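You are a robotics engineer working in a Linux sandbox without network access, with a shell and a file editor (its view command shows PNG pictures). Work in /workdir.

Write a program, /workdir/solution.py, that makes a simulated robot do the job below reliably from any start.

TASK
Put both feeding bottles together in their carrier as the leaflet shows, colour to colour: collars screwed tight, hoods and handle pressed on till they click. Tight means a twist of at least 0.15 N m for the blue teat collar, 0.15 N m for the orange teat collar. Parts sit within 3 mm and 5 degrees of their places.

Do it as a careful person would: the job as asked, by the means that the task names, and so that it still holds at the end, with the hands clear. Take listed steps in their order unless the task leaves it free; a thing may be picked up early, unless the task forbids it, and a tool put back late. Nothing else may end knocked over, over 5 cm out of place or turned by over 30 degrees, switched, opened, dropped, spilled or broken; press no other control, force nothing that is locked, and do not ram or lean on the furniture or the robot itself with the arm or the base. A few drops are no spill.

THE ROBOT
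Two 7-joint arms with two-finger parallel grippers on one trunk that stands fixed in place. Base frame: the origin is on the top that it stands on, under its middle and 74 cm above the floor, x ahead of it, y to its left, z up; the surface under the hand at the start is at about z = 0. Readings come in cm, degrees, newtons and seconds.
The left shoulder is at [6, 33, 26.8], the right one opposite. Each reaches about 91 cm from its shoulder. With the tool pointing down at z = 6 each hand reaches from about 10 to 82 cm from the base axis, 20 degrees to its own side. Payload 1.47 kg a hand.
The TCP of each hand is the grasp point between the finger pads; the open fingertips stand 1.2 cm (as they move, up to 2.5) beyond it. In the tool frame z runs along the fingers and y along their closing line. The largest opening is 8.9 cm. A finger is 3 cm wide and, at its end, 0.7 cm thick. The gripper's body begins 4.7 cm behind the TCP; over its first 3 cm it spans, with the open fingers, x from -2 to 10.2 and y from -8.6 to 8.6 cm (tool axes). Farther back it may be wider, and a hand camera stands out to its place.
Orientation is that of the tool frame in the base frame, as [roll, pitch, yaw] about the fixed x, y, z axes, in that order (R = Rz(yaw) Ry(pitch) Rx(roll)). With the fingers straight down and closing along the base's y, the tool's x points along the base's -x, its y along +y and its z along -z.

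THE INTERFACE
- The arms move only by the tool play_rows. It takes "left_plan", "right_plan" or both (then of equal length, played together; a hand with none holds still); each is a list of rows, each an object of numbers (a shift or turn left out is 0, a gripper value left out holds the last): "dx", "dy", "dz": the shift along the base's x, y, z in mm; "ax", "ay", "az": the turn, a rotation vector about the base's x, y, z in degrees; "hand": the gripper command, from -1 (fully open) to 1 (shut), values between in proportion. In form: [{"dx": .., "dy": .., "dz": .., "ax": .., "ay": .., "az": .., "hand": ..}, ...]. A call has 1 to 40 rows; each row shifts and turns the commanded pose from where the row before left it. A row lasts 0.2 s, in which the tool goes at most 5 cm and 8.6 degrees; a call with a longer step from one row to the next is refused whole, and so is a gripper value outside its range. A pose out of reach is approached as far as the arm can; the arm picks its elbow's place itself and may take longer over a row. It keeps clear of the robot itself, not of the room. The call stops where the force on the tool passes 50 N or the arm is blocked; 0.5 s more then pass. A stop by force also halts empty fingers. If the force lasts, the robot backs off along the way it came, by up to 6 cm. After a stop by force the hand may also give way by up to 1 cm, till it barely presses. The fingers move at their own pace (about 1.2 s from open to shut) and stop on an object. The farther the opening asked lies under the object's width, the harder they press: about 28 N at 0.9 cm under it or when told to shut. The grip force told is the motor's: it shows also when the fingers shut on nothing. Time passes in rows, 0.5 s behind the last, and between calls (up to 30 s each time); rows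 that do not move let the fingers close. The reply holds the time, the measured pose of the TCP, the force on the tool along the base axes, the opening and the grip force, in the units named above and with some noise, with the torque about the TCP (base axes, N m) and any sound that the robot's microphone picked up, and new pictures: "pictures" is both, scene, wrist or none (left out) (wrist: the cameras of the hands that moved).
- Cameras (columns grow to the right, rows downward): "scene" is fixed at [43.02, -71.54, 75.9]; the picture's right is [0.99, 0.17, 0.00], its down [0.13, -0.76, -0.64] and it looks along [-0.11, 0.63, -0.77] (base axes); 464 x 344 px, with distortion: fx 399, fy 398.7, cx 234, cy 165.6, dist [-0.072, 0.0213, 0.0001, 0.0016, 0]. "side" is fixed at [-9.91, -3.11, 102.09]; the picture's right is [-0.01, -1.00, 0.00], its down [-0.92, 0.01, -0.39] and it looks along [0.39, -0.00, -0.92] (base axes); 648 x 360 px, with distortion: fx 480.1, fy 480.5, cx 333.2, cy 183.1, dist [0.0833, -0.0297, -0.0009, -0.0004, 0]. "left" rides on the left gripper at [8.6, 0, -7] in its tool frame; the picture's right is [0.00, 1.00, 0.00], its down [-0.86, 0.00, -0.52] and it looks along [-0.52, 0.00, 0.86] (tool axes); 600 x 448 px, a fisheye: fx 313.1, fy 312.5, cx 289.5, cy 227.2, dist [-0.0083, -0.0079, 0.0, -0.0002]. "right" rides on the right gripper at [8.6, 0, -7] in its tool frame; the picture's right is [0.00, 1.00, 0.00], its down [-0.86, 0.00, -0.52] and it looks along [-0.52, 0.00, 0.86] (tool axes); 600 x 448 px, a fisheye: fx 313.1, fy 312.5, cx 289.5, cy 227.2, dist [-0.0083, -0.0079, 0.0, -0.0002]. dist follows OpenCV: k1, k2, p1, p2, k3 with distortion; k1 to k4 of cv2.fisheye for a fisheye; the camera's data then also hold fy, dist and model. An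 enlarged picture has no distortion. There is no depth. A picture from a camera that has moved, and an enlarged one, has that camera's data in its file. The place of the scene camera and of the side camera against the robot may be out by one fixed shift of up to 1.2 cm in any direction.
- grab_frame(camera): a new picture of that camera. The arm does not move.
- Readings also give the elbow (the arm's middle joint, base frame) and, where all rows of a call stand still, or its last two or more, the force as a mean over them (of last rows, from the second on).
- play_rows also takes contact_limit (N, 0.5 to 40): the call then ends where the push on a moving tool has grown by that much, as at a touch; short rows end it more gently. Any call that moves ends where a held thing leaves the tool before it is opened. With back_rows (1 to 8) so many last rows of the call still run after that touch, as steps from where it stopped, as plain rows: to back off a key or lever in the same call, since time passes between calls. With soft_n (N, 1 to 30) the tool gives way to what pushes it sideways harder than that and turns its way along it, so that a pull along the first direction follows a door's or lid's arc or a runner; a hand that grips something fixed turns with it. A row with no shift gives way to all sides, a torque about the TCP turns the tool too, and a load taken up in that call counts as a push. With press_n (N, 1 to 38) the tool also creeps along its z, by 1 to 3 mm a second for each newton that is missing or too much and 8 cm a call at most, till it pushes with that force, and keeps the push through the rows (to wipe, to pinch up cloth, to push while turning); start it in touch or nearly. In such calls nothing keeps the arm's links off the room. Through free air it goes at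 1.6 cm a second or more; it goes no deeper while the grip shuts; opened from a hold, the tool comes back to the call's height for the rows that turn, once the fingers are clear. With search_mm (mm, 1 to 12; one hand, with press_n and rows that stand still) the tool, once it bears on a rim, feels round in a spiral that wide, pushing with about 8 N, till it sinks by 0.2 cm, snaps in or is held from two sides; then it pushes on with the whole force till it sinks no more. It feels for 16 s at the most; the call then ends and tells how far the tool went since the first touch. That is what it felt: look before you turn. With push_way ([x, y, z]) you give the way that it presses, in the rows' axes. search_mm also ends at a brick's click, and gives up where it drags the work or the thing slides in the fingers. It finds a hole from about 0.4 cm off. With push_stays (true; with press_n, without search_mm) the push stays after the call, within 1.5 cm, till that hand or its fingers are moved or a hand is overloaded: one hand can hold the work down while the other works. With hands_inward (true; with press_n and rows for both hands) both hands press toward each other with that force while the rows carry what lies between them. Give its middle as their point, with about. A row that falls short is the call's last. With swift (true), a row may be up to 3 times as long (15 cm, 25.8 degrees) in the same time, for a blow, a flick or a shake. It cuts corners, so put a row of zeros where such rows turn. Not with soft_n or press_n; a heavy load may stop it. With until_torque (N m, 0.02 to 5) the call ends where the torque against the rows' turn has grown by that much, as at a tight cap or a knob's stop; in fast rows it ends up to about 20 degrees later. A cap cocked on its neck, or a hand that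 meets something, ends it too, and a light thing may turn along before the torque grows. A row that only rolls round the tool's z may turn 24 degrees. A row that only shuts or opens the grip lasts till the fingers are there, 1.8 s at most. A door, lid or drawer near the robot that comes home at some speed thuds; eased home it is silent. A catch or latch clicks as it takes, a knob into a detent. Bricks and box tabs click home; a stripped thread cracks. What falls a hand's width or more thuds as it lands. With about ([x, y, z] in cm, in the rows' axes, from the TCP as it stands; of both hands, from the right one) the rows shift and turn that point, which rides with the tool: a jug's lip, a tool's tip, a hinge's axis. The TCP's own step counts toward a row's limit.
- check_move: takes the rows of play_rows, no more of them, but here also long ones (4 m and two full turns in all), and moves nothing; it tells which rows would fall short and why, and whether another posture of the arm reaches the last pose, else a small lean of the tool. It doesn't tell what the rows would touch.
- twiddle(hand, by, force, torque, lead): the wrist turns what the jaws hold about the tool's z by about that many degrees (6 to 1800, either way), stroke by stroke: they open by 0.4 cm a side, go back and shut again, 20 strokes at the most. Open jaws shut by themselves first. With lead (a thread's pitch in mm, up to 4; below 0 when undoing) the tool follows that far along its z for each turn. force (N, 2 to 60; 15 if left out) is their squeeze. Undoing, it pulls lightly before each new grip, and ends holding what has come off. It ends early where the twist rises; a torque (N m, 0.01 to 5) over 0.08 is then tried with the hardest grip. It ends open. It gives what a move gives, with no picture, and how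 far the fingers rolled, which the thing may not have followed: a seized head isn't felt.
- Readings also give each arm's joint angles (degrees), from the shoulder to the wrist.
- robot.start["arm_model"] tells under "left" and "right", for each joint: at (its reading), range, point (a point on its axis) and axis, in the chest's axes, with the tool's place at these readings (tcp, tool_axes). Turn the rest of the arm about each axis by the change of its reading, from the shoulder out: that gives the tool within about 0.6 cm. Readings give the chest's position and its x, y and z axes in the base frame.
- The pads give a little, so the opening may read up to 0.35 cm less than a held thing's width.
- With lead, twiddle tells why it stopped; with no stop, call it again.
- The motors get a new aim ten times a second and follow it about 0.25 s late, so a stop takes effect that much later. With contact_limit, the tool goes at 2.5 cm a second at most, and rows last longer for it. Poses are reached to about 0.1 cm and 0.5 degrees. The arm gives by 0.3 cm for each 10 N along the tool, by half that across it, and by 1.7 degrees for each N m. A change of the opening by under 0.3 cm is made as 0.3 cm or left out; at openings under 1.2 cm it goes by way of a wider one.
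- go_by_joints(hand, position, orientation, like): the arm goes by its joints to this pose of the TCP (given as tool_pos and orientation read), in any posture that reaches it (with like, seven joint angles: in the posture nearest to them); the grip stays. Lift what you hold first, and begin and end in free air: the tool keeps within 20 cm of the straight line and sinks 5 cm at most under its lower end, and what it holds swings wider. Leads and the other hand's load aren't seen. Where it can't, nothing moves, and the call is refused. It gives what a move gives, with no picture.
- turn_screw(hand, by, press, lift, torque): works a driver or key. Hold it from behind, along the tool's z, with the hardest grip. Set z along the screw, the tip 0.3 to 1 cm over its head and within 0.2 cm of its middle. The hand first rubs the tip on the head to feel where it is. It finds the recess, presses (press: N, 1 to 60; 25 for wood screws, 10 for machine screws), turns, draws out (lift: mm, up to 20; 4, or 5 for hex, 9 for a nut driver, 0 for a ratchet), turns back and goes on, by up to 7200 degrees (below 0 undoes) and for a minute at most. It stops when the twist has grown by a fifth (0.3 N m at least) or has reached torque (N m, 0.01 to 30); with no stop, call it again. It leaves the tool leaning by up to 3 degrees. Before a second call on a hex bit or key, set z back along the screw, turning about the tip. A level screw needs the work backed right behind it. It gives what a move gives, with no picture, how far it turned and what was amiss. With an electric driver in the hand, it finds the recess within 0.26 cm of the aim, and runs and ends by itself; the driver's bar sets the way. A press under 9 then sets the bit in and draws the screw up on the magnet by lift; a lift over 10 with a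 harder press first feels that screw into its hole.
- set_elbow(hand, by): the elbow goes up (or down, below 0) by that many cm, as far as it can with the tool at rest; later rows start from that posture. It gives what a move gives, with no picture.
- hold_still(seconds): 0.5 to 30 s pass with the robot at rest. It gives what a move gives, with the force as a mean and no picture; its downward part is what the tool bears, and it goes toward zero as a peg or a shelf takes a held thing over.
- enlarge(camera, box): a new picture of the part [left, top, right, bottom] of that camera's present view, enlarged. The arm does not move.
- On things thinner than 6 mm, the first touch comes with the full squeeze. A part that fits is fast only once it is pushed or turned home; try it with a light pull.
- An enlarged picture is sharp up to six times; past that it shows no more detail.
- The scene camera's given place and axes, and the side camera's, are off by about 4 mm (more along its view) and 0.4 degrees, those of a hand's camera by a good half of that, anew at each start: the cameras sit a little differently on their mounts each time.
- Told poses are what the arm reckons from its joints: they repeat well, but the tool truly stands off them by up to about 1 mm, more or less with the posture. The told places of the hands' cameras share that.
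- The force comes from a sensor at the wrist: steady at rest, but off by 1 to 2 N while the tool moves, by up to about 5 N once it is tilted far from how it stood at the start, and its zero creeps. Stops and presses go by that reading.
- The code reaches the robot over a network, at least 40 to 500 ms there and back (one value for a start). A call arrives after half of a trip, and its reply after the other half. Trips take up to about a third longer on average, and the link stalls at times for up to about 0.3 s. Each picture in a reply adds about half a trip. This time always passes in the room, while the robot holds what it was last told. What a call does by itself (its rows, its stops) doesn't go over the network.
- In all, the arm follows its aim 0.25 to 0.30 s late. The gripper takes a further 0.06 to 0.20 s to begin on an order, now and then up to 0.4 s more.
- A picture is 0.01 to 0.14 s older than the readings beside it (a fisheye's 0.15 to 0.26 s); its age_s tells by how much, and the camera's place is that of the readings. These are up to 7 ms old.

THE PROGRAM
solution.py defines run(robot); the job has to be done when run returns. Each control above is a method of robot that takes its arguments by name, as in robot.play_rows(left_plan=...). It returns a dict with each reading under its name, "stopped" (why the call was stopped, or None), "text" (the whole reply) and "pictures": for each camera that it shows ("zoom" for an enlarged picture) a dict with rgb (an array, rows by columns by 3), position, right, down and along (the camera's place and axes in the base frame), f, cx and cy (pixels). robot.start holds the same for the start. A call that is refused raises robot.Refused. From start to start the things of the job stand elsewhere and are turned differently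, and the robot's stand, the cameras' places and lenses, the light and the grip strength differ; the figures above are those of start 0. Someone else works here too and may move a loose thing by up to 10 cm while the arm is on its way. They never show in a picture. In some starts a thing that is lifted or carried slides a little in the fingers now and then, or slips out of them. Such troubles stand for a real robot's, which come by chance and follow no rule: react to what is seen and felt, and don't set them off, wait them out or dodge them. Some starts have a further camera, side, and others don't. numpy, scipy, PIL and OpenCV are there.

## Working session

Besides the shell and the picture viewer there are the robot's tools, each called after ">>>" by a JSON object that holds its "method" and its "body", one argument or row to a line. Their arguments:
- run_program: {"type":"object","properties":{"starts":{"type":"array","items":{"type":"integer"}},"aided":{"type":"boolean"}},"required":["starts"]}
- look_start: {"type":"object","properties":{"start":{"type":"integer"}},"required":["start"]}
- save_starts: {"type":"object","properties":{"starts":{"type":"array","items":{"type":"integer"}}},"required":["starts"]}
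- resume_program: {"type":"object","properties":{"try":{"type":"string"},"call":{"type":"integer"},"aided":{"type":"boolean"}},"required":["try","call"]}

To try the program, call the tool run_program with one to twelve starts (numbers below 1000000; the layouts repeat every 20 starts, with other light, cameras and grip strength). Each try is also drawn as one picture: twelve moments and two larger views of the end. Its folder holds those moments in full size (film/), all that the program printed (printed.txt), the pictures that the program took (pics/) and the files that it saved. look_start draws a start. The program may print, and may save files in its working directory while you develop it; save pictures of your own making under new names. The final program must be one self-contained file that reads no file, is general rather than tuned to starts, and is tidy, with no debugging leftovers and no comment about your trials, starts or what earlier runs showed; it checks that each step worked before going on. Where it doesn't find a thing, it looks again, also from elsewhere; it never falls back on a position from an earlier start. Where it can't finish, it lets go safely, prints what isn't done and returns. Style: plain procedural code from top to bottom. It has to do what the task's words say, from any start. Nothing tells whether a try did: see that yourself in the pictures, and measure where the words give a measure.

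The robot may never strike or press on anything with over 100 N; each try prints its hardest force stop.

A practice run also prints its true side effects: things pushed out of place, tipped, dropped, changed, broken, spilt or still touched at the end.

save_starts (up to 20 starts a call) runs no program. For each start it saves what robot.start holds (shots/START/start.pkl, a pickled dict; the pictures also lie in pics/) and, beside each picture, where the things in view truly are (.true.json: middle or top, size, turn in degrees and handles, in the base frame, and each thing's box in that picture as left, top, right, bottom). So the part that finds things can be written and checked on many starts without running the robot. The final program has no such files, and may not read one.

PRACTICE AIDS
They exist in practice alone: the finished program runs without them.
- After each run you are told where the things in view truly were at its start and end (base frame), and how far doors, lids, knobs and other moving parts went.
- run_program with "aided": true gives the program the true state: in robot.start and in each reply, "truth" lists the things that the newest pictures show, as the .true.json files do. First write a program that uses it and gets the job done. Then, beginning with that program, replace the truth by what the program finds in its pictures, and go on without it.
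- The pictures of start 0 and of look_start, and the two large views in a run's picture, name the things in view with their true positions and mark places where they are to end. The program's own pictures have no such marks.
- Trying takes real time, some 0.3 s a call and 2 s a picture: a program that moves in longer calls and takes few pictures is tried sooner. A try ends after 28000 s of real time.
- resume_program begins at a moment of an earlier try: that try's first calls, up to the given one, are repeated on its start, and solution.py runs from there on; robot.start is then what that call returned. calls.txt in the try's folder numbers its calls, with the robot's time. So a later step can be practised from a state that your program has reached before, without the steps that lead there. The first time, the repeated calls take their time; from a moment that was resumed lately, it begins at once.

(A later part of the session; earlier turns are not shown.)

```bash
cd /workdir && cat src/d_arm.py
```

```text
# ---------------------------------------------------------------- reach and clearance

def tool_frame(azimuth, lean):
    return Rotation.from_euler("xyz", [180, lean, azimuth], degrees=True).as_matrix()


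def azimuth_of(tool):
    return heading(tool[1][:, 1]) + 90


def shoulder_of(job, hand):
    return np.array(job.start["arm_model"][hand]["point"][0]) + job.start["chest position"]


def arm_chain(job, hand, joints):
    """For each set of joint readings: the TCP, the tool's axes, and the joints' points and axes."""
    model = job.start["arm_model"][hand]
    frames = np.tile(EYE, (len(joints), 1, 1))
    origins = np.tile(job.start["chest position"], (len(joints), 1))
    points, axes = [], []
    for point, axis, change in zip(np.array(model["point"]), unit(np.array(model["axis"])), (joints - model["at"]).T):
        points.append(origins + frames @ point)
        axes.append(frames @ axis)
        frames = frames @ Rotation.from_rotvec(np.outer(change, axis), degrees=True).as_matrix()
        origins = points[-1] - frames @ point
    return origins + frames @ model["tcp"], frames @ np.array(model["tool_axes"]).T, np.stack(points, 1), np.stack(axes, 1)


def solve_postures(job, hand, tools):
    """For each tool pose: joint readings that reach it with the elbow up, and how awkward they are."""
    positions, frames = (np.array(a) for a in zip(*tools))
    side, (low, high) = SIDES[hand], np.array(job.start["arm_model"][hand]["range"]).T
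    bearing = heading(positions - 18 * frames[:, :, 2] - shoulder_of(job, hand))
    joints = np.tile([0.0, 0, 0, 130, 0, 60, 0], (len(positions), 1))
    joints[:, 0], joints[:, 6] = -side * bearing, side * wrap(heading(frames[:, :, 1]) + 90 - bearing)
    easy_low, easy_high = np.array([[-90, -55, -60, 40, -105, 22, -145], [110, 80, 60, 165, 105, 130, 145]])
    for stage in range(45):
        tcp, axes, points, pins = arm_chain(job, hand, joints)
        miss = np.c_[positions - tcp, 20 * Rotation.from_matrix(frames @ axes.transpose(0, 2, 1)).as_rotvec()]
        gains = np.concatenate([np.cross(pins, tcp[:, None] - points), 20 * pins], axis=2)
        ease = np.radians(np.clip(joints, easy_low, easy_high) - joints) * (0.5 if stage < 35 else 0)
        rest = miss - np.einsum("nj,njk->nk", ease, gains)
        step = ease + (gains @ np.linalg.solve(gains.transpose(0, 2, 1) @ gains + np.eye(6), rest[..., None]))[..., 0]
        step *= np.minimum(1, 0.3 / (np.abs(step).max(axis=1, keepdims=True) + 1e-9))
        joints = np.clip(joints + np.degrees(step), low + 2, np.minimum(high - 2, 173.5))
    strain = np.abs(np.clip(joints, easy_low, easy_high) - joints) / (20, 25, 25, 5, 25, 10, 12)
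    return joints, np.sum(strain ** 2, axis=1) + 100 * (np.linalg.norm(miss, axis=1) > 0.15)


def gripper_balls(width):
    """Balls (x, y, z, radius) in the tool frame that fill the gripper with its camera and wrist."""
    half, reach = width / 2, finger_reach(width)
    finger = [(x, half + r, reach - back, r) for x in (-1.1, 0, 1.1) for back, r in ((0.45, 0.45), (1.6, 0.6), (3, 0.7))]
    link = [(0, half + 1.3, reach - 4.6, 1.5), (0, half + 2.9, reach - 6.3, 1.3), (0, 5.4 + half / 2, reach - 7.7, 1.3)]
    body = [(0, 3.2, -7, 2.6), (0, 1.8, -9.5, 3.8), (0, 1.8, -13, 3.8)]
    middle = [(0, 0, -7, 2.6), (0, 0, -17, 4.2), (0, 0, -21, 4.6), (0, 0, -25, 5.2), (8.7, 0, -7.2, 1.7),
              (10, 0, -8.5, 1.7), (7, 0, -9.8, 1.3), (5, 0, -11, 1.3)]
    one_side = np.array(finger + link + body)
    return np.vstack([one_side, one_side * (1, -1, 1, 1), middle])


def part_balls(kind, pose):
    discs = discs_of(kind)
    return np.c_[pose[0] + np.c_[discs[:, 0], 0 * discs[:, 0], discs[:, 1]] @ pose[1].T, discs[:, 2]]


def balls_at(balls, tools):
    positions, frames = (np.array(a) for a in zip(*tools))
    centres = positions[:, None] + np.einsum("nij,bj->nbi", frames, balls[:, :3])
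    return np.concatenate([centres, np.broadcast_to(balls[:, 3:], centres.shape[:2] + (1,))], axis=2)


def posts_under(balls):
    """Posts (x, y, top, radius) that stand on the table and hold these balls."""
    return np.c_[balls[:, :2], balls[:, 2] + balls[:, 3], balls[:, 3]]


def posts_of(kind, pose):
    if kind == "carrier":
        return part_balls(kind, pose)
    if lean_of(pose) < 10:
        return np.array([[*pose[0][:2], pose[0][2] + SHAPES[kind]["height"], SHAPES[kind]["radius"]]])
    return posts_under(part_balls(kind, pose))


def obstacles(job, without=()):
    """Everything on the table as posts, save these things and what is held."""
    things = [t for t in job.things.values() if t.pose is not None and t.grip is None and t.name not in without]
    return np.vstack([job.fixtures] + [posts_of(t.kind, t.pose) for t in things])


def clearance(balls, posts):
    """For each set of balls, the least gap to the posts."""
    beside = np.linalg.norm(balls[:, :, None, :2] - posts[:, :2], axis=3) - posts[:, 3]
    above = balls[:, :, None, 2] - posts[:, 2]
    gaps = np.hypot(np.maximum(beside, 0), np.maximum(above, 0)) + np.minimum(np.maximum(beside, above), 0)
    return (gaps - balls[:, :, None, 3]).min(axis=(1, 2))


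def pose_costs(job, hand, tools, width, posts):
    """How bad each of these tool poses, and the way down to it, is for the arm's joints and for its room;
    and the joint readings. A wall may stand at the table's end, so the whole arm keeps within that."""
    joints, strain = solve_postures(job, hand, tools + [shifted(tool, 10 * UP) for tool in tools])
    bulges = SIDES[hand] * arm_chain(job, hand, joints)[2][:, 3:5, 1] + (10, 11)
    strain, bulge = (a.reshape(2, -1).max(axis=0) for a in (strain, bulges.max(axis=1)))
    balls = balls_at(gripper_balls(width), tools)
    over_table = np.where(balls[..., 3] > 1, balls[..., 2] - balls[..., 3] - 0.7, 9).min(axis=1)
    outermost = np.maximum(bulge, (SIDES[hand] * balls[..., 1] + balls[..., 3]).max(axis=1))
    room = np.min([clearance(balls, posts), over_table, job.edges[hand] - outermost], axis=0)
    return strain + 0.8 * np.maximum(2.5 - room, 0) ** 2 + 20 * np.maximum(0.4 - room, 0), joints[:len(tools)]


# ---------------------------------------------------------------- moving

def tool_pose(job, hand):
    return (np.array(job.reply[hand + "_tool_pos"]),
            Rotation.from_euler("xyz", job.reply[hand + "_orientation"], degrees=True).as_matrix())


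def opening(job, hand):
    return job.reply[hand + "_grip_width"]


def held_by(job, hand):
    return next((t for t in job.things.values() if t.grip is not None and t.hand == hand), None)


def take_reply(job, reply):
    """Keep a call's readings. Returns why the call stopped early, or None."""
    job.reply = reply
    job.clicks += any(sound in str(reply.get("heard")) for sound in ("click", "snap"))
    return reply["stopped"]


def play(job, hand, rows, **options):
    """Play rows in as many calls as they need. Returns why they stopped early, or None."""
    for first in range(0, len(rows), 40):
        if take_reply(job, job.robot.play_rows(**{hand + "_plan": rows[first:first + 40]}, **options)):
            return job.reply["stopped"]
    return None


def rows_along(poses):
    rows = []
    for before, after in zip(poses, poses[1:]):
        spin = Rotation.from_matrix(after[1] @ before[1].T).as_rotvec(degrees=True)
        rows.append(dict(zip(("dx", "dy", "dz", "ax", "ay", "az"), np.r_[10 * (after[0] - before[0]), spin].tolist())))
    return rows


def straight_path(start, goal, pace):
    spin = Rotation.from_matrix(goal[1] @ start[1].T).as_rotvec(degrees=True)
    count = int(max(np.linalg.norm(goal[0] - start[0]) / pace, np.linalg.norm(spin) / 8)) + 1
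    return [(start[0] + (goal[0] - start[0]) * s, Rotation.from_rotvec(spin * s, degrees=True).as_matrix() @ start[1])
            for s in np.linspace(0, 1, count + 1)]


def move(job, hand, goal, pace=3.5, **options):
    """Go straight to a pose, by pace cm a row. Returns why the hand stopped early, or None."""
    return play(job, hand, rows_along(straight_path(tool_pose(job, hand), goal, pace)) + [{}], **options)


def shifted(pose, shift):
    return pose[0] + shift, pose[1]


def arrived(job, hand, goal):
    now = tool_pose(job, hand)
    return np.linalg.norm(now[0] - goal[0]) < 0.5 and np.trace(now[1].T @ goal[1]) > 2.997


def grip_row(width):
    return {"hand": float(np.clip(1 - 2 * width / FULL_OPENING, -1, 1))}


def set_opening(job, hand, width):
    play(job, hand, [grip_row(width), {}])


def joint_path(job, hand, first, last):
    """The tool's poses on the straight way between two sets of joint readings."""
    return list(zip(*arm_chain(job, hand, np.linspace(first, last, int(np.abs(last - first).sum() / 10) + 2))[:2]))


def passes_over(balls, posts):
    """Whether these balls are all well above the table and the posts near them."""
    balls = balls.reshape(-1, 4)
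    beside = np.linalg.norm(balls[:, None, :2] - posts[:, :2], axis=2) - posts[:, 3] - balls[:, 3:]
    return np.all(balls[:, 2] - balls[:, 3] > np.where(beside < 4.5, posts[:, 2], 1).max(axis=1) + 2.2)


def plan_crossing(job, hand, goal, width):
    """The lowest way by the joints on which a hand and its load pass over all that is on the table:
    the poses over its start and its goal, and the joint readings there."""
    load, start, posts = held_by(job, hand), tool_pose(job, hand), obstacles(job)
    balls = np.vstack([gripper_balls(width)] + ([part_balls(load.kind, load.grip)] if load else []))
    ends = [shifted(pose, UP * max(0, height - pose[0][2])) for height in np.arange(2, 46, 1.5) for pose in (start, goal)]
    joints = solve_postures(job, hand, ends)[0]
    joints[::2] += job.reply[hand + "_joint angles"] - joints[0]
    for i in range(0, len(ends), 2):
        if passes_over(balls_at(balls, joint_path(job, hand, joints[i], joints[i + 1])), posts[posts[:, 2] < 30]):
            break
    return ends[i:i + 2], joints[i:i + 2]


def cross_over(job, hand, goal, width=None):
    """Go up, across and down to a pose. Returns whether the hand got there.
    The crossing goes by the joints, since over long rows the elbow wanders off."""
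    (over_start, over_goal), joints = plan_crossing(job, hand, goal, opening(job, hand) if width is None else width)
    rows = [] if arrived(job, hand, over_start) else rows_along(straight_path(tool_pose(job, hand), over_start, 3.5))
    if width is not None and abs(width - opening(job, hand)) > 0.2:
        rows.append(grip_row(width))
    if play(job, hand, rows) or tool_pose(job, hand)[0][2] < over_start[0][2] - 2:
        return False
    angles = Rotation.from_matrix(over_goal[1]).as_euler("xyz", degrees=True)
    try:
        stopped = take_reply(job, job.robot.go_by_joints(hand=hand, position=over_goal[0].tolist(),
                                                         orientation=angles.tolist(), like=joints[1].tolist()))
    except job.robot.Refused:
        if solve_postures(job, hand, [over_goal])[1][0] > 60:
            return False
        path = [tool_pose(job, hand)] + joint_path(job, hand, *joints)[1:-1] + [over_goal]
        stopped = play(job, hand, [row for ends in zip(path, path[1:]) for row in rows_along(straight_path(*ends, 4.5))])
    if not stopped and not arrived(job, hand, goal):
        stopped = move(job, hand, goal)
    return not stopped and arrived(job, hand, goal)


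def park(job, hand):
    """Take a hand out of the other one's way."""
    place = np.array([33, min(46, job.edges[hand] - 14) * SIDES[hand], 32.0])
    if hand not in job.parked and cross_over(job, hand, (place, tool_frame(0, 0))):
        job.parked.add(hand)


def travel(job, hand, goal, width=None):
    """Take a hand to a pose once the other is out of the way or holds a bottle. Returns whether it got there."""
    if job.holder is None:
        park(job, OTHER[hand])
    job.parked.discard(hand)
    return cross_over(job, hand, goal, width)


def look(job, hand):
    """A view from a hand's camera, taken at rest."""
    play(job, hand, [{}], pictures="wrist")
    picture = job.reply["pictures"][hand]
    if hand not in job.table_colours:
        job.table_colours[hand] = table_colour(picture["rgb"])
    return make_view(picture, job.table_colours[hand], job.mounts[hand], tool_pose(job, hand), opening(job, hand))
```

```bash
cd /workdir && cat src/f_work.py
```

```text
# ---------------------------------------------------------------- picking up and putting in

def on_its_head(pose):
    return lean_of(pose) > 140


def grasp_pose(kind, pose, azimuth, lean, hold):
    """The tool pose that takes a part with the pads across its axis and the fingers off the floor.
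    The azimuth and the lean count in the part's own frame, or in the base frame if it is on its head."""
    frame, reach = tool_frame(azimuth, lean), finger_reach(hold.width)
    corners = np.array([(-1.55, 0, reach), (1.55, 0, reach)])
    position = -frame @ (1.55 * np.clip(lean / 45, -1, 1), 0, reach - max(abs(lean) - 45, 0) / 50)
    position[2] = hold.height - hold.depth - np.min(corners @ frame[2])
    tool = compose(upright(*on_axis(pose, SHAPES[kind]["height"])) if on_its_head(pose) else pose, (position, frame))
    lowest = tool[0][2] + np.min(corners @ tool[1][2])
    return shifted(tool, UP * max(0, lowest_point(kind, pose) + 0.3 - lowest))


def seat_of(job, part):
    """Where a part's foot first comes to rest in the set."""
    below = stack_of(job, part.bottle) if part.bottle else []
    centre = below[0].pose[0] if below else socket_of(job, part.bottle)
    return np.array([centre[0], centre[1], ENTRIES[part.kind][1]])


def placing_pose(grip, foot, azimuth):
    """The tool pose at this azimuth that holds a part upright with its foot at this point."""
    frame = frame_along(grip[1][:, 2]).T
    frame = turn(UP, azimuth - heading(frame[:, 1]) - 90) @ frame
    return foot - frame @ grip[0], frame


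def placing_costs(job, hand, part, grip, hold):
    """For each azimuth: how hard it is for the arm to put a part in, and to see its seat, from there."""
    foot, posts = seat_of(job, part), obstacles(job, [part.name])
    posts = posts[np.linalg.norm(posts[:, :2] - foot[:2], axis=1) > 1]
    costs = pose_costs(job, hand, [placing_pose(grip, foot, a) for a in AZIMUTHS], hold.width + 1.5, posts)[0]
    for colour in {"blue", "orange"} - {part.bottle}:
        costs += 3 * np.maximum(np.cos(np.radians(AZIMUTHS - heading(socket_of(job, colour) - foot))), 0) ** 2
    return costs


def choose_grasp(job, part):
    """The hand and the way (azimuth, lean, hold) that take a part most easily.
    One that lies has to be set upright, too."""
    usual, fallen = HOLDS[part.kind], lean_of(part.pose) > 45
    lying = fallen and not on_its_head(part.pose)
    if lying:
        leans = (35, 45, 55, 65, 75, 90, -65, -75, -90)
        ways = [(heading(part.pose[1][2]) + 180 * (lean < 0), lean) for lean in leans]
    else:
        ways = [(azimuth, lean) for azimuth in AZIMUTHS for lean in ((-45, 45) if fallen else (0, -15, 15, -25, 25, -35, 35))]
    posts = obstacles(job, [part.name])
    posts = posts[fallen | (np.linalg.norm(posts[:, :2] - part.pose[0][:2], axis=1) > 1.6)]
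    options = []
    for hold in [usual, NECK_HOLD] if lying and part.kind == "bottle" else [usual]:
        tools = [grasp_pose(part.kind, part.pose, *way, hold) for way in ways]
        for hand, side in SIDES.items():
            costs = pose_costs(job, hand, tools, hold.width + 2.4, posts)[0]
            across = -side * part.pose[0][1]
            for cost, tool, (azimuth, lean) in zip(costs, tools, ways):
                if lying:
                    grip = compose(inverse(tool), part.pose)
                    cost += placing_costs(job, hand, part, grip, hold).min() + (lean / 50) ** 2 + 2 * (hold != usual)
                else:
                    cost += 0.6 * (lean != 0) + (lean / 25) ** 2 + turning_cost(job, hand, azimuth)
                cost += 6 * (across > 0) + 2 * max(across - 12, 0) + failure_cost(part, hand, azimuth, (lean, hold))
                options.append((cost, hand, (azimuth, lean, hold)))
    if min(options)[0] > 60:
        raise Unfinished(f"the {part.name} lies where it cannot be taken")
    return min(options)[1:]


def turning_cost(job, hand, azimuth):
    return np.abs(wrap(azimuth - azimuth_of(tool_pose(job, hand)))) / 300


def failure_cost(part, hand, azimuth, action):
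    """A price on ways that are like those which did not work."""
    return sum(max(0, 8 - abs(wrap(azimuth - a)) / 9) for h, a, act in part.failures if (h, act) == (hand, action))


def rise(job, hand, height):
    move(job, hand, shifted(tool_pose(job, hand), UP * height))


def ease_down(job, hand, goal, limit):
    """Go gently to a pose. Returns whether the hand met something on the way."""
    return move(job, hand, goal, 0.4, contact_limit=limit) is not None


def still_holds(job, hand, part):
    """Whether a part is still between the fingers; if so, its pose follows the hand."""
    if job.reply[hand + "_grasp_force"] < 2:
        return False
    part.pose = compose(tool_pose(job, hand), part.grip)
    return True


def seen_grip(view, part, guess):
    """The pose of a held part in the tool's frame as a picture shows it, and how well its edges agree."""
    tool, model = view["tool"], model_of(part.kind)
    start = compose(tool, guess)
    pivot = on_axis(start, part.hold.height)
    shifts = shift_grid(1.26, 0.07, tool[1][:, 0], tool[1][:, 2])
    tilted = [moved(start, np.radians([0, 0, 0, 0, tilt, 0]), pivot, tool[1]) for tilt in (0, -4, 4, -9, 9, -15, 15)]
    slid = max((slide_onto_edges(view, model, pose, shifts) for pose in tilted), key=lambda fit: fit[1])[0]
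    fits = [fit_pose(view, model, pose, [0.3, 0.08, 0.5, 0.4, 3, 0.4], (), tool[1], pivot) for pose in (start, slid)]
    pose, support = fits[fits[1][1] > fits[0][1] + 0.08]
    return compose(inverse(tool), pose), support


def measure_grip(view, part):
    """Follow a part that has slid in the fingers since it was last seen there."""
    seen, support = seen_grip(view, part, part.seen)
    slid = max(np.linalg.norm(on_axis(seen, h) - on_axis(part.seen, h)) for h in (0, SHAPES[part.kind]["height"]))
    if support > 0.35 and slid > 0.15:
        part.grip, part.seen = compose(compose(seen, inverse(part.seen)), part.grip), seen
    part.pose = compose(view["tool"], part.grip)


def fetch(job, part):
    """One attempt to pick up a part. Returns the hand that holds it, or None."""
    hand, way = choose_grasp(job, part)
    azimuth, lean, part.hold = way
    planned, grasp, width = part.pose[0], grasp_pose(part.kind, part.pose, *way), part.hold.width
    above = posts_of(part.kind, part.pose)[:, 2].max() + 5 - grasp[0][2]
    part.failures.append((hand, azimuth, (lean, part.hold)))
    if not travel(job, hand, shifted(grasp, UP * above), width + 2.4):
        return None
    if not locate_part(job, look(job, hand), part) or np.linalg.norm(part.pose[0] - planned) > 2:
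        part.failures.pop()
        relocate(job, part, planned)
        return None
    grasp = grasp_pose(part.kind, part.pose, *way)
    move(job, hand, shifted(grasp, UP * (above - 1.2)))
    ease_down(job, hand, grasp, 5)
    if arrived(job, hand, grasp) and locate_part(job, look(job, hand), part):
        grasp = grasp_pose(part.kind, part.pose, *way)
        if np.linalg.norm(grasp[0] - tool_pose(job, hand)[0]) > 0.13:
            ease_down(job, hand, grasp, 5)
    if not arrived(job, hand, grasp):
        return None
    set_opening(job, hand, width - part.hold.squeeze)
    if not width - 0.42 < opening(job, hand) < width + 0.35 or job.reply[hand + "_grasp_force"] < 2:
        set_opening(job, hand, width + 2.4)
        return None
    part.failures.pop()
    part.hand, part.taken_at = hand, tool_pose(job, hand)
    grip = compose(inverse(part.taken_at), part.pose)
    part.grip = shifted(grip, -EYE[1] * grip[0][1])
    part.seen = seen_grip(look(job, hand), part, part.grip)[0] if part.kind in SOFT else part.grip
    move(job, hand, shifted(part.taken_at, UP * 2), 1.0)
    return hand


def aim(job, hand, part):
    """Hold a part just over its seat, as close pictures show both. Returns the azimuth, or None."""
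    azimuth = None
    for _ in range(8):
        if not still_holds(job, hand, part):
            return None
        if azimuth is None:
            costs = placing_costs(job, hand, part, part.grip, part.hold) + turning_cost(job, hand, AZIMUTHS)
            azimuth = AZIMUTHS[np.argmin(costs + [failure_cost(part, hand, a, "place") for a in AZIMUTHS])]
            over = placing_pose(part.grip, seat_of(job, part) * (1, 1, 0) + UP * (ENTRIES[part.kind][0] + 2.2), azimuth)
            if not travel(job, hand, over):
                part.failures.append((hand, azimuth, "place"))
                azimuth = None
                continue
        view = look(job, hand)
        if not still_holds(job, hand, part):
            return None
        measure_grip(view, part)
        if not locate_seat(job, view, part.bottle):
            part.failures.append((hand, azimuth, "place"))
            azimuth = None
            relocate(job, job.things["carrier"], seat_of(job, part))
            continue
        over = placing_pose(part.grip, seat_of(job, part) * (1, 1, 0) + UP * (ENTRIES[part.kind][0] + 1.2), azimuth)
        off = np.linalg.norm((over[0] - view["tool"][0])[:2]) + 0.15 * lean_of(part.pose)
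        move(job, hand, over, 1.0)
        if off < 0.4 and still_holds(job, hand, part):
            return azimuth
    return None


def put_in(job, hand, part):
    """Lower a held part into its seat. Returns whether it has entered."""
    for _ in range(4):
        azimuth = aim(job, hand, part)
        if azimuth is None:
            return False
        ease_down(job, hand, placing_pose(part.grip, seat_of(job, part) - UP * 0.15, azimuth), 4)
        if still_holds(job, hand, part) and part.pose[0][2] > ENTRIES[part.kind][2]:
            play(job, hand, [{}] * 3, press_n=6, search_mm=3, push_way=[0, 0, -1])
        if not still_holds(job, hand, part):
            return False
        if part.pose[0][2] < ENTRIES[part.kind][2]:
            return True
        part.failures.append((hand, azimuth, "place"))
    return False


def let_go(job, hand, part):
    """Open the fingers and rise till they are over the part."""
    set_opening(job, hand, part.hold.width + 1.6)
    part.grip = None
    rise(job, hand, max(1, posts_of(part.kind, part.pose)[:, 2].max() + 5.5 - tool_pose(job, hand)[0][2]))


def set_down(job, hand, part, tool):
    """Let go of a held part at this tool pose, where it is on the table."""
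    if travel(job, hand, shifted(tool, UP * (SHAPES[part.kind]["height"] + 1))):
        ease_down(job, hand, tool, 4)
    still_holds(job, hand, part)
    let_go(job, hand, part)


def lay_down(job, hand, part, home):
    """Set a part that was taken from its head on its side, in the free place where it first stood,
    and turned so that it can be taken up again."""
    kind, taken = part.kind, part.taken_at[1]
    frame = min((turn(taken[:, 1], degrees) @ taken for degrees in (-90, 90)), key=lambda frame: frame[2, 2])
    laying, taking = [], []
    for azimuth in AZIMUTHS:
        tool = np.zeros(3), turn(UP, azimuth) @ frame
        pose = compose(tool, part.grip)
        shift = middle_of(kind, home) - middle_of(kind, pose)
        shift[2] = lowest_point(kind, home) - lowest_point(kind, pose)
        laying.append(shifted(tool, shift))
        taking.append(grasp_pose(kind, shifted(pose, shift), heading(pose[1][2]), 60, part.hold))
    costs = sum(pose_costs(job, taker, tools, part.hold.width + 2.4, obstacles(job))[0]
                for taker, tools in ((hand, laying), (hand_near(home[0]), taking)))
    set_down(job, hand, part, laying[costs.argmin()])


def measure_seat(job, view, part):
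    """Whether a picture shows a part standing in its seat, to which its pose is then corrected."""
    if not locate_seat(job, view, part.bottle):
        return False
    model, others = model_of(part.kind), bodies_near(job, part.pose[0], [part])
    pose = upright(*seat_of(job, part))
    pose = slide_onto_edges(view, model, pose, np.outer(np.arange(-1.2, 1.2, 0.05), UP), others)[0]
    pose, support = fit_pose(view, model, pose, [0.05, 0.05, 0.5, 1, 1, 0], others)
    if support > 0.45 and lean_of(pose) < 5 and pose[0][2] < ENTRIES[part.kind][2] + 0.1:
        part.pose = upright(*pose[0][:2], pose[0][2] if part.kind in ("collar", "hood", "handle") else SEATS[part.kind])
        part.seated = True
    return part.seated


def fit_part(job, part):
    """Bring a part from wherever it lies to its seat. Returns the hand that did it."""
    home = part.pose
    for _ in range(12):
        hand = fetch(job, part)
        if hand is None:
            continue
        if on_its_head(part.pose):
            lay_down(job, hand, part, home)
            continue
        entered = put_in(job, hand, part)
        if not entered and still_holds(job, hand, part):
            set_down(job, hand, part, part.taken_at)
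            continue
        left_at = tool_pose(job, hand)[0]
        let_go(job, hand, part)
        if np.linalg.norm((left_at - seat_of(job, part))[:2]) < 5:
            part.pose = upright(*seat_of(job, part))
            if entered and measure_seat(job, look(job, hand), part):
                return hand
            view = face_carrier(job, hand, part.pose[0])
            if measure_seat(job, view, part):
                return hand
            if locate_part(job, view, part):
                continue
        relocate(job, part, left_at)
    raise Unfinished(f"the {part.name} could not be put in its place")


# ---------------------------------------------------------------- screwing and pressing

def over_stack(job, hand, colour, height, azimuth, width):
    """Bring an upright hand over a bottle or the handle, centred by a close look."""
    for _ in range(4):
        centre = socket_of(job, colour) * (1, 1, 0)
        if not travel(job, hand, (centre + UP * height, tool_frame(azimuth, 0)), width):
            continue
        if not locate_seat(job, look(job, hand), colour):
            if job.holder is None:
                relocate(job, job.things["carrier"], centre)
            continue
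        found = (stack_of(job, colour)[0].pose[0] if colour else socket_of(job, None)) * (1, 1, 0)
        move(job, hand, (found + UP * (height - 0.8), tool_frame(azimuth, 0)), 1.0)
        if np.linalg.norm(found - centre) < 0.6:
            return found
    raise Unfinished("the hand cannot be centred over the carrier")


def roll_rows(degrees, pace):
    count = int(abs(degrees) / pace) + 1
    return [{"az": degrees / count}] * count


def run_down(job, hand, collar):
    """Turn a collar down its thread in long strokes with a light grip, while the bottle stands free."""
    width, side = HOLDS["collar"].width, SIDES[hand]
    azimuth = heading(collar.pose[0] - shoulder_of(job, hand)) + 155
    over_foot = UP * (0.45 + finger_reach(width))
    for _ in range(3):
        centre = over_stack(job, hand, collar.bottle, 20, azimuth, width + 1.7)
        if ease_down(job, hand, (centre + UP * collar.pose[0][2] + over_foot, tool_frame(azimuth, 0)), 6):
            raise Unfinished(f"the fingers do not go round the {collar.name}")
        set_opening(job, hand, width - 0.4)
        play(job, hand, roll_rows(-155 - side * job.reply[hand + "_joint angles"][6], 15) + [{}], press_n=4)
        set_opening(job, hand, width + 1.7)
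        collar.pose = upright(*centre[:2], max(tool_pose(job, hand)[0][2] - over_foot[2], SEATS["collar"]))
    collar.pose = upright(*centre[:2], SEATS["collar"])


def hold_pose(centre, azimuth, back=0):
    """The pose of a hand that holds a bottle slantwise from this side, or stands back from that."""
    frame = tool_frame(azimuth, 54)
    return centre * (1, 1, 0) + UP * 5.9 - (1.4 + back) * frame[:, 2], frame


def choose_hold(job, collar):
    """Which hand holds a bottle and from which side, and the azimuth at which the other starts its strokes."""
    centre, posts = collar.pose[0] * (1, 1, 0), obstacles(job)
    posts = posts[(np.linalg.norm(posts[:, :2] - centre[:2], axis=1) > 1) & (posts[:, 2] > 0.5)]
    options = []
    for holder, side in SIDES.items():
        near, far = (pose_costs(job, holder, [hold_pose(centre, a, back) for a in AZIMUTHS], 7.2, posts)[0] for back in (0, 7))
        turning, joints = pose_costs(job, OTHER[holder], [(centre + UP * 12.5, tool_frame(a, 0)) for a in AZIMUTHS], 6.4, posts)
        for cost, azimuth in zip(np.maximum(near, far), AZIMUTHS):
            cost += (wrap(azimuth - 90 * side) / 60) ** 4 + failure_cost(collar, holder, azimuth, "steady")
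            for start in range(-20, 51, 10):
                first, last = (int(azimuth + 180 + start - stroke) // 10 % 36 for stroke in (0, 30))
                if abs(joints[first, 6] - joints[last, 6]) < 60:
                    options.append((cost + max(turning[first], turning[last]) + ((start - 15) / 15) ** 2,
                                    holder, azimuth, AZIMUTHS[first]))
    if min(options)[0] > 60:
        raise Unfinished(f"the {collar.bottle} bottle cannot be held")
    return min(options)[1:]


def take_hold(job, holder, colour, azimuth):
    """Grip a bottle between the carrier and its collar. Returns whether the hand holds it."""
    bottle = stack_of(job, colour)[0]
    if not travel(job, holder, hold_pose(bottle.pose[0], azimuth, 7), 7.2):
        return False
    job.holder = holder
    if not locate_seat(job, look(job, holder), colour):
        return False
    move(job, holder, hold_pose(bottle.pose[0], azimuth, 4.5), 2)
    grip = hold_pose(bottle.pose[0], azimuth)
    if ease_down(job, holder, grip, 7) or not arrived(job, holder, grip):
        return False
    set_opening(job, holder, 0)
    return abs(opening(job, holder) - 5.1) < 0.3


def leave_hold(job):
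    """Take both hands off a bottle: first the one that turned, then the one that held."""
    if job.holder:
        park(job, OTHER[job.holder])
        set_opening(job, job.holder, 7.2)
        tool = tool_pose(job, job.holder)
        move(job, job.holder, shifted(tool, -7 * tool[1][:, 2]), 2)
        job.holder = None


def twist_tight(job, hand, collar, azimuth):
    """Turn a collar on its held bottle till it stands a twist well over what is asked. Returns that twist."""
    width = HOLDS["collar"].width
    centre = over_stack(job, hand, collar.bottle, 21, azimuth, width + 1.7)
    grasp = centre + UP * (SEATS["collar"] + 0.5 + finger_reach(width)), tool_frame(azimuth, 0)
    best = 0
    for _ in range(14):
        if ease_down(job, hand, grasp, 6):
            break
        zero = job.reply[hand + "_torque"][2]
        set_opening(job, hand, 0)
        turned, felt = 0, False
        while turned < 27 and best < TIGHT_TORQUE:
            if felt:
                play(job, hand, [{"az": -1.5}] + [{}] * 4)
                best = max(best, job.reply[hand + "_torque"][2] - zero)
            else:
                felt = play(job, hand, roll_rows(turned - 30, 1.6), until_torque=0.12) is not None
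            turned = wrap(azimuth - heading(tool_pose(job, hand)[1][:, 0]))
        set_opening(job, hand, width + 1.7)
        if best >= TIGHT_TORQUE:
            break
        move(job, hand, shifted(grasp, UP * 0.4))
    rise(job, hand, 10)
    return best


def tighten(job, collar):
    """Screw a collar tight with one hand while the other keeps its bottle from turning."""
    for _ in range(4):
        holder, azimuth, start = choose_hold(job, collar)
        collar.failures.append((holder, azimuth, "steady"))
        twist = twist_tight(job, OTHER[holder], collar, start) if take_hold(job, holder, collar.bottle, azimuth) else 0
        leave_hold(job)
        if twist >= 0.7 * TIGHT_TORQUE:
            return
    raise Unfinished(f"the {collar.name} is not tight")


def press_home(job, hand, part, clicks):
    """Press on a part's top with the shut fingers till one more than so many clicks has been heard."""
    top = SEATS[part.kind] + SHAPES[part.kind]["height"] + finger_reach(0)
    bearing = heading(part.pose[0] - shoulder_of(job, hand))
    azimuth = bearing + np.clip(wrap(azimuth_of(tool_pose(job, hand)) - bearing), -150, 150)
    for _ in range(3):
        centre = over_stack(job, hand, part.bottle, top + 3.5, azimuth, 6)
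        set_opening(job, hand, 0)
        if not ease_down(job, hand, (centre + UP * (top + 0.6), tool_frame(azimuth, 0)), 4):
            move(job, hand, (centre + UP * (top - 0.5), tool_frame(azimuth, 0)), 0.12, contact_limit=3)
        for force in (10, 16, 22, 28):
            play(job, hand, [{}] * 6, press_n=force)
            if job.clicks > clicks:
                break
        height = tool_pose(job, hand)[0][2]
        rise(job, hand, 5)
        if job.clicks > clicks and height < top + 0.35:
            part.pose = upright(*centre[:2], SEATS[part.kind])
            return
    raise Unfinished(f"the {part.name} does not click home")


# ---------------------------------------------------------------- the job

def new_job(robot):
    things = [("carrier", "carrier", "white", None), ("handle", "handle", "white", None)]
    for bottle in ("blue", "orange"):
        for kind in ("bottle", "vent", "teat", "collar", "hood"):
            things.append((f"{bottle} {kind}", kind, {"vent": "green", "teat": "tan"}.get(kind, bottle), bottle))
    things = {name: SimpleNamespace(name=name, kind=kind, colour=colour, bottle=bottle, pose=None, seated=False,
                                    hand=None, hold=None, grip=None, failures=[]) for name, kind, colour, bottle in things}
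    return SimpleNamespace(robot=robot, start=robot.start, reply=robot.start, things=things, parked=set(), clicks=0,
                           fixtures=np.array(ROBOT_POSTS, float), table_colours={}, blue_end=None, holder=None,
                           mounts={hand: HOME for hand in SIDES}, edges={hand: 52 for hand in SIDES})


def run(robot):
    job = new_job(robot)
    steps = ["blue bottle", "orange bottle", "orange vent", "blue vent", "blue teat", "orange teat",
             "blue collar", "orange collar", "blue hood", "orange hood", "handle"]
    try:
        survey(job)
        for hand in ("right", "left"):
            calibrate(job, hand)
        while steps:
            part = job.things[steps[0]]
            clicks = job.clicks
            hand = fit_part(job, part)
            if part.kind == "collar":
                run_down(job, hand, part)
                tighten(job, part)
            elif part.kind in ("hood", "handle"):
                press_home(job, hand, part, clicks)
            steps.pop(0)
    except (Unfinished, robot.Refused) as reason:
        print(f"Stopped: {reason}. Not done: {', '.join(steps)}.")
    leave_hold(job)
    for hand in SIDES:
        part = held_by(job, hand)
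        if part:
            set_down(job, hand, part, part.taken_at)
        park(job, hand)
```

```bash
cd /workdir && cat src/b_see.py
```

```text
# ---------------------------------------------------------------- geometry

def unit(v):
    return v / (np.linalg.norm(v, axis=-1, keepdims=True) + 1e-12)


def wrap(degrees):
    return (degrees + 180) % 360 - 180


def heading(v):
    return np.degrees(np.arctan2(v[..., 1], v[..., 0]))


def turn(axis, degrees):
    return Rotation.from_rotvec(unit(np.asarray(axis, float)) * degrees, degrees=True).as_matrix()


def frame_along(axis):
    """The least rotation that takes the vertical to this axis."""
    swing = np.cross(UP, axis)
    return turn(swing if swing.any() else EYE[0], np.degrees(np.arctan2(np.linalg.norm(swing), axis[2])))


def lean_of(pose):
    return float(np.degrees(np.arccos(np.clip(pose[1][2, 2], -1, 1))))


def upright(x, y, z):
    return np.array([x, y, z], float), EYE


def compose(a, b):
    return a[0] + a[1] @ b[0], a[1] @ b[1]


def inverse(a):
    return -a[1].T @ a[0], a[1].T


def on_axis(pose, height):
    return pose[0] + pose[1][:, 2] * height


def make_shape(outline):
    corners = np.array([c[:2] for c in outline], float)
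    radius, height = corners.max(axis=0)
    solid = np.zeros((int(height * 50) + 3, int(radius * 50) + 8), np.uint8)
    cv2.fillPoly(solid, [np.round(corners * 50 + (0, 1)).astype(np.int32)], 1)
    return {"corners": corners, "sharp": [len(c) > 2 for c in outline], "radius": radius, "height": height,
            "solid": cv2.erode(solid, np.ones((3, 3), np.uint8)) > 0}


SHAPES = {name: make_shape(outline) for name, outline in OUTLINES.items()}


def model_of(kind):
    """The bodies that a thing is made of, as (kind, pose in the thing's frame)."""
    if kind != "carrier":
        return [(kind, HOME)]
    return [("plate", HOME), ("boss", HOME)] + [("socket", upright(s * SOCKET_OFFSET, 0, 0)) for s in (-1, 1)]


def bodies_at(model, pose):
    return [(kind, compose(pose, place)) for kind, place in model]


def finger_reach(width):
    """How far the fingertips stand beyond the TCP at this opening."""
    return float(np.sqrt(5.5 ** 2 - ((width - 1.8) / 2) ** 2) - 3.0)


# ---------------------------------------------------------------- pictures

def project(view, points):
    local = (points - view["eye"]) @ view["axes"]
    across = np.hypot(local[..., 0], local[..., 1]) + 1e-9
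    angle = np.arctan2(across, local[..., 2])
    k, a2 = view["dist"], angle ** 2
    scale = angle * (1 + a2 * (k[0] + a2 * (k[1] + a2 * (k[2] + a2 * k[3])))) / across
    return local[..., :2] * scale[..., None] * view["focal"] + view["centre"]


def rays_through(view, pixels):
    flat = (pixels - view["centre"]) / view["focal"]
    bent = np.linalg.norm(flat, axis=-1, keepdims=True)
    angle = bent / (1 + view["dist"][0] * bent ** 2 + view["dist"][1] * bent ** 4)
    return np.concatenate([unit(flat) * np.sin(angle), np.cos(angle)], axis=-1) @ view["axes"].T


def sample(image, pixels):
    """Bilinear values of an image at these pixels; zero outside of it."""
    flat = pixels.reshape(-1, 2).astype(np.float32)
    grid = np.pad(flat, ((0, -len(flat) % 512), (0, 0))).reshape(-1, 512, 2)
    values = cv2.remap(image, grid, None, cv2.INTER_LINEAR) if len(flat) else np.zeros((0,) + image.shape[2:])
    return values.reshape((-1,) + image.shape[2:])[:len(flat)].reshape(pixels.shape[:-1] + image.shape[2:])


def table_colour(rgb):
    """The median colour of the wooden top, against which all other colours are judged."""
    pixels = cv2.GaussianBlur(rgb.astype(np.float32), (0, 0), 1.0).reshape(-1, 3) + 4
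    red, blue = np.log(pixels[:, 0] / pixels[:, 1]), np.log(pixels[:, 2] / pixels[:, 1])
    wood = (red > 0.18) & (red < 0.65) & (blue < -0.2) & (blue > -0.8) & (red - blue > 0.55) & (pixels[:, 0] > 35)
    return np.median(pixels[wood] if wood.any() else pixels, axis=0)


def colour_masks(relative, reference):
    soft = cv2.GaussianBlur(relative, (0, 0), 0.9)
    glare = (soft * reference).min(axis=2) > 225
    u, v = np.log(soft[..., 0] / soft[..., 1]), np.log(soft[..., 2] / soft[..., 1])
    masks = {
        "white": (np.hypot(u + 0.23, v - 0.31) < 0.13) & (soft[..., 1] > 0.62) | glare,
        "green": (u < -0.38) & (v < -0.07),
        "tan": (u > -0.24) & (u < -0.045) & (np.abs(v) < 0.14),
        "orange": u > 0.1,
        "blue": (v > 0.4) & (u < -0.3) & (v - u > 0.85),
        "tray": (np.hypot(u + 0.63, v - 0.05) < 0.11) | (np.hypot(u + 0.12, v - 0.7) < 0.12),
        "wood": (np.abs(u) < 0.08) & (np.abs(v) < 0.16),
    }
    return {name: (mask & (soft.max(axis=2) > 0.3)).astype(np.float32) for name, mask in masks.items()}


def make_view(picture, reference, mount, tool, width):
    """A hand camera's picture with its corrected place, colour masks and edge maps."""
    axes = np.array([picture["right"], picture["down"], picture["along"]], float).T
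    relative = ((picture["rgb"].astype(np.float32) + 4) / reference).astype(np.float32)
    mix = np.array([[0.35, 0.4, 0.25], [1.2, -1.2, 0], [0, -0.7, 0.7]], np.float32)
    tones = cv2.GaussianBlur(relative @ mix.T, (0, 0), 0.6)
    gx, gy = (cv2.Sobel(tones, -1, *d, scale=0.125) for d in ((1, 0), (0, 1)))
    xx, yy, xy = (cv2.GaussianBlur((a * b).sum(axis=2), (0, 0), 1.0) for a, b in ((gx, gx), (gy, gy), (gx, gy)))
    eye, axes = compose((np.array(picture["position"], float), axes), mount)
    return {"eye": eye, "axes": axes, "dist": picture["dist"],
            "focal": np.array([picture["f"], picture["fy"]]), "centre": np.array([picture["cx"], picture["cy"]]),
            "tones": tones, "grain": np.dstack([xx - yy, 2 * xy]) / (xx + yy + np.float32(0.004))[..., None],
            "masks": colour_masks(relative, reference), "tool": tool, "width": width}


def lathe_edges(kind, pose, eye):
    """Points and tangents of the outline and the sharp corners that a round body turns to the eye."""
    shape = SHAPES[kind]
    corners = shape["corners"]
    local = pose[1].T @ (eye - pose[0])
    distance, bearing = np.hypot(local[0], local[1]) + 1e-6, np.arctan2(local[1], local[0])
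    spacing = max(0.12, np.linalg.norm(local - UP * shape["height"] / 2) / 110)
    runs = np.diff(corners, axis=0)
    normals = unit(np.c_[runs[:, 1], -runs[:, 0]])
    offsets = normals[:, 1] * (local[2] - corners[:-1, 1]) - normals[:, 0] * corners[:-1, 0]
    radii, heights, angles, slopes = [], [], [], []
    for i, run in enumerate(runs):
        if normals[i, 0] * distance > abs(offsets[i]):
            count = int(np.linalg.norm(run) / spacing)
            along = corners[i] + run * (np.arange(count)[:, None] + 0.5) / max(count, 1)
            for side in (-1, 1):
                radii.append(along[:, 0])
                heights.append(along[:, 1])
                angles.append(np.full(count, side * np.arccos(-offsets[i] / (normals[i, 0] * distance))))
                slopes.append(np.tile([run[0], 0, run[1]], (count, 1)))
        if i and runs[i - 1, 0] * run[1] > runs[i - 1, 1] * run[0]:
            around = np.arange(0, 2 * np.pi, spacing / corners[i, 0])
            before, after = (normals[j, 0] * distance * np.cos(around) + offsets[j] > 0 for j in (i - 1, i))
            around = around[(before | after) if shape["sharp"][i] else (before != after)]
            radii.append(np.full(len(around), corners[i, 0]))
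            heights.append(np.full(len(around), corners[i, 1]))
            angles.append(around)
            slopes.append(np.tile([0, 1, 0], (len(around), 1)))
    radii, heights, angles, slopes = (np.concatenate(a) for a in (radii, heights, angles, slopes))
    c, s = np.cos(angles + bearing), np.sin(angles + bearing)
    tangents = np.c_[slopes[:, 0] * c - slopes[:, 1] * s, slopes[:, 0] * s + slopes[:, 1] * c, slopes[:, 2]]
    return pose[0] + np.c_[radii * c, radii * s, heights] @ pose[1].T, unit(tangents) @ pose[1].T


def plate_edges(pose, eye):
    """Points and tangents of the outline of the carrier's foot plate."""
    around = np.linspace(0, 2 * np.pi, 80, endpoint=False) + 0.04
    along = np.linspace(-SOCKET_OFFSET, SOCKET_OFFSET, 36)
    outward = np.r_[np.c_[np.cos(around), np.sin(around)], [(0, 1)] * 36, [(0, -1)] * 36]
    spine = np.r_[np.sign(np.cos(around)) * SOCKET_OFFSET, along, along]
    flat = outward * PLATE_RADIUS + np.c_[spine, 0 * spine]
    facing = np.sum(outward * ((pose[1].T @ (eye - pose[0]))[:2] - flat), axis=1) > 0
    points = np.c_[flat, np.where(facing, 0, PLATE_TOP)]
    return pose[0] + points @ pose[1].T, np.c_[-outward[:, 1], outward[:, 0], 0 * spine] @ pose[1].T


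def in_sight(view, points, bodies):
    """Which points lie in the picture and behind neither these bodies nor the camera's own gripper."""
    pixels = project(view, points)
    seen = np.all((pixels > 5) & (pixels < np.array(view["tones"].shape[1::-1]) - 6), axis=1)
    seen &= np.linalg.norm((pixels - view["centre"]) / view["focal"], axis=1) < 1.0
    rays = unit(view["eye"] - points)
    for kind, pose in bodies:
        shape = SHAPES[kind]
        size = np.hypot(shape["radius"], shape["height"] / 2)
        start, way = (points - pose[0]) @ pose[1], rays @ pose[1]
        nearest = np.sum((UP * shape["height"] / 2 - start) * way, axis=1)
        near = np.linalg.norm(start + way * nearest[:, None] - UP * shape["height"] / 2, axis=1) < size
        steps = nearest[near, None] + np.arange(-size, size, 0.13)
        path = start[near, None] + way[near, None] * steps[..., None]
        row = np.clip(np.round(path[..., 2] * 50 + 1).astype(int), 0, shape["solid"].shape[0] - 1)
        column = np.clip(np.round(np.hypot(path[..., 0], path[..., 1]) * 50).astype(int), 0, shape["solid"].shape[1] - 1)
        seen[near] &= ~np.any(shape["solid"][row, column] & (steps > 0.1), axis=1)
    tool = view["tool"]
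    eye, local = tool[1].T @ (view["eye"] - tool[0]), (points - tool[0]) @ tool[1]
    half, reach = view["width"] / 2, finger_reach(view["width"])
    for x in (1.6, 0.8, 0.0, -0.8, -1.6):
        share = (eye[0] - x) / np.maximum(eye[0] - local[:, 0], 1e-6)
        y, z = np.abs(eye[1] + share * (local[:, 1] - eye[1])), eye[2] + share * (local[:, 2] - eye[2])
        finger = (y > half - 0.03) & (y < half + 1.4) & (z < reach + 0.1)
        links = (z < reach - 3.8) & (y > half - 1.5)
        seen &= ~((share < 1) & (finger | links | (z < -3.6)))
    return seen


def model_edges(view, model, pose, others):
    """The edge points of a model that the camera can see, with their tangents."""
    bodies = bodies_at(model, pose)
    edges = [lathe_edges(k, p, view["eye"]) if k in SHAPES else plate_edges(p, view["eye"]) for k, p in bodies]
    points, tangents = (np.concatenate(a) for a in zip(*edges))
    seen = in_sight(view, points, [body for body in bodies + list(others) if body[0] in SHAPES])
    return points[seen], tangents[seen]


def pixel_normals(view, points, tangents):
    pixels = project(view, points)
    along = unit(project(view, points + 0.01 * tangents) - pixels)
    return pixels, np.c_[-along[:, 1], along[:, 0]]


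def measure_edges(view, points, tangents, reach):
    """For each model point: the pixels to the picture's edge along its normal, whether there is one,
    and how that distance changes as the point moves."""
    pixels, normals = pixel_normals(view, points, tangents)
    steps = np.arange(-reach - 1, reach + 1.01, 0.5)
    line = pixels[:, None] + normals[:, None] * steps[:, None]
    along = np.c_[normals[:, 1], -normals[:, 0]][:, None]
    tones = sum(sample(view["tones"], line + along * s) for s in (-1.2, 0, 1.2)) / 3
    slope = np.linalg.norm(tones[:, 2:] - tones[:, :-2], axis=2)
    before, middle, after = slope[:, :-2], slope[:, 1:-1], slope[:, 2:]
    peaks = (middle >= before) & (middle > after) & (middle > 0.035)
    worth = peaks * middle / (middle + 0.15) * np.exp(-(steps[2:-2] / reach) ** 2)
    best = np.arange(len(points)), worth.argmax(axis=1)
    bend = np.minimum(before[best] - 2 * middle[best] + after[best], -1e-6)
    gaps = steps[2:-2][best[1]] + 0.25 * np.clip((before[best] - after[best]) / bend, -1, 1)
    gains = np.stack([np.sum((project(view, points + 0.01 * d) - pixels) * normals, axis=1) * 100 for d in EYE], axis=1)
    return gaps, worth[best] > 0, gains


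def motion_rows(points, gains, pivot, basis):
    """How the edge distances change with a shift along, and a turn (radians) about, the basis's axes."""
    return np.c_[gains @ basis, np.cross(points - pivot, gains) @ basis]


def moved(pose, step, pivot, basis):
    spin = Rotation.from_rotvec(basis @ step[3:]).as_matrix()
    return pivot + spin @ (pose[0] - pivot) + basis @ step[:3], spin @ pose[1]


def robust_step(rows, gaps, found, spread, so_far, scale):
    """A least squares step that discounts stray edges and is held toward where the fit began."""
    step = np.zeros(len(spread))
    for _ in range(5):
        weighted = rows.T * (found / (1 + ((gaps - rows @ step) / scale) ** 2))
        step = np.linalg.solve(weighted @ rows + np.diag(spread ** -2.0), weighted @ gaps - so_far / spread ** 2)
    return step


def fit_pose(view, model, pose, spread, others=(), basis=EYE, pivot=None, reaches=(4, 3, 2, 2)):
    """Draw a pose onto the picture's edges. spread tells how free its three shifts and turns are.
    Returns the pose and the share of its edge points that lie on an edge."""
    spread = np.maximum(np.r_[spread[:3], np.radians(spread[3:])], 1e-5)
    pivot = pose[0] if pivot is None else pivot
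    total, support = np.zeros(6), 0.0
    for reach in reaches:
        points, tangents = model_edges(view, model, pose, others)
        if len(points) < 15:
            return pose, 0.0
        gaps, found, gains = measure_edges(view, points, tangents, reach)
        rows = motion_rows(points, gains, pivot, basis)
        step = robust_step(rows, gaps, found, spread, total, reach / 3)
        support = float(np.mean(found & (np.abs(gaps - rows @ step) < 1.0)))
        pose, pivot, total = moved(pose, step, pivot, basis), pivot + basis @ step[:3], total + step
    return pose, support


def slide_onto_edges(view, model, pose, shifts, others=()):
    """The pose under that one of the shifts which lays its outline best along the picture's edges."""
    points, tangents = model_edges(view, model, pose, others)
    if len(points) < 15:
        return pose, 0.0
    pick = slice(None, None, len(points) // 120 + 1)
    normals = pixel_normals(view, points[pick], tangents[pick])[1]
    doubled = np.c_[normals[:, 0] ** 2 - normals[:, 1] ** 2, 2 * normals[:, 0] * normals[:, 1]]
    scores = np.sum(sample(view["grain"], project(view, points[pick] + shifts[:, None])) * doubled, axis=2).mean(axis=1)
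    return (pose[0] + shifts[scores.argmax()], pose[1]), float(scores.max())


def shift_grid(reach, spacing, first=EYE[0], second=EYE[1]):
    steps = np.arange(-reach, reach + 1e-6, spacing)
    return (steps[:, None, None] * first + steps[None, :, None] * second).reshape(-1, 3)


def fit_mount(views, carrier):
    """How a hand's camera truly sits on its mount, from several views of the carrier.
    Returns that correction, the carrier's pose and the least share of edges that agree in a view."""
    model, mount, total = model_of("carrier"), HOME, np.zeros(9)
    spread = np.r_[[0.3] * 3, [0.006] * 3, 2, 2, 0.2]
    for _ in range(3):
        rows, gaps, found = [], [], []
        for view in views:
            eye, axes = compose((view["eye"], view["axes"]), mount)
            view = dict(view, eye=eye, axes=axes)
            alone = slide_onto_edges(view, model, carrier, shift_grid(1.2, 0.08))[0]
            alone = fit_pose(view, model, alone, [0.5, 0.5, 0.5, 1, 1, 3])[0]
            points, tangents = model_edges(view, model, alone, [])
            gap, hit, gains = measure_edges(view, points, tangents, 2)
            shared = carrier[0] + (points - alone[0]) @ alone[1] @ carrier[1].T
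            rows.append(np.c_[-motion_rows(points, gains, eye, axes),
                              motion_rows(points, gains, carrier[0], EYE)[:, [0, 1, 5]]])
            gaps.append(gap + np.sum(gains * (points - shared), axis=1))
            found.append(hit)
        step = robust_step(np.vstack(rows), np.concatenate(gaps), np.concatenate(found), spread, total, 0.8)
        mount = compose(mount, (step[:3], Rotation.from_rotvec(step[3:6]).as_matrix()))
        carrier, total = moved(carrier, np.r_[step[6:8], 0, 0, 0, step[8]], carrier[0], EYE), total + step
    agree = [np.sum(f & (np.abs(g - r @ step) < 1.2)) / max(len(f), 100) for r, g, f in zip(rows, gaps, found)]
    return mount, carrier, min(agree)
```

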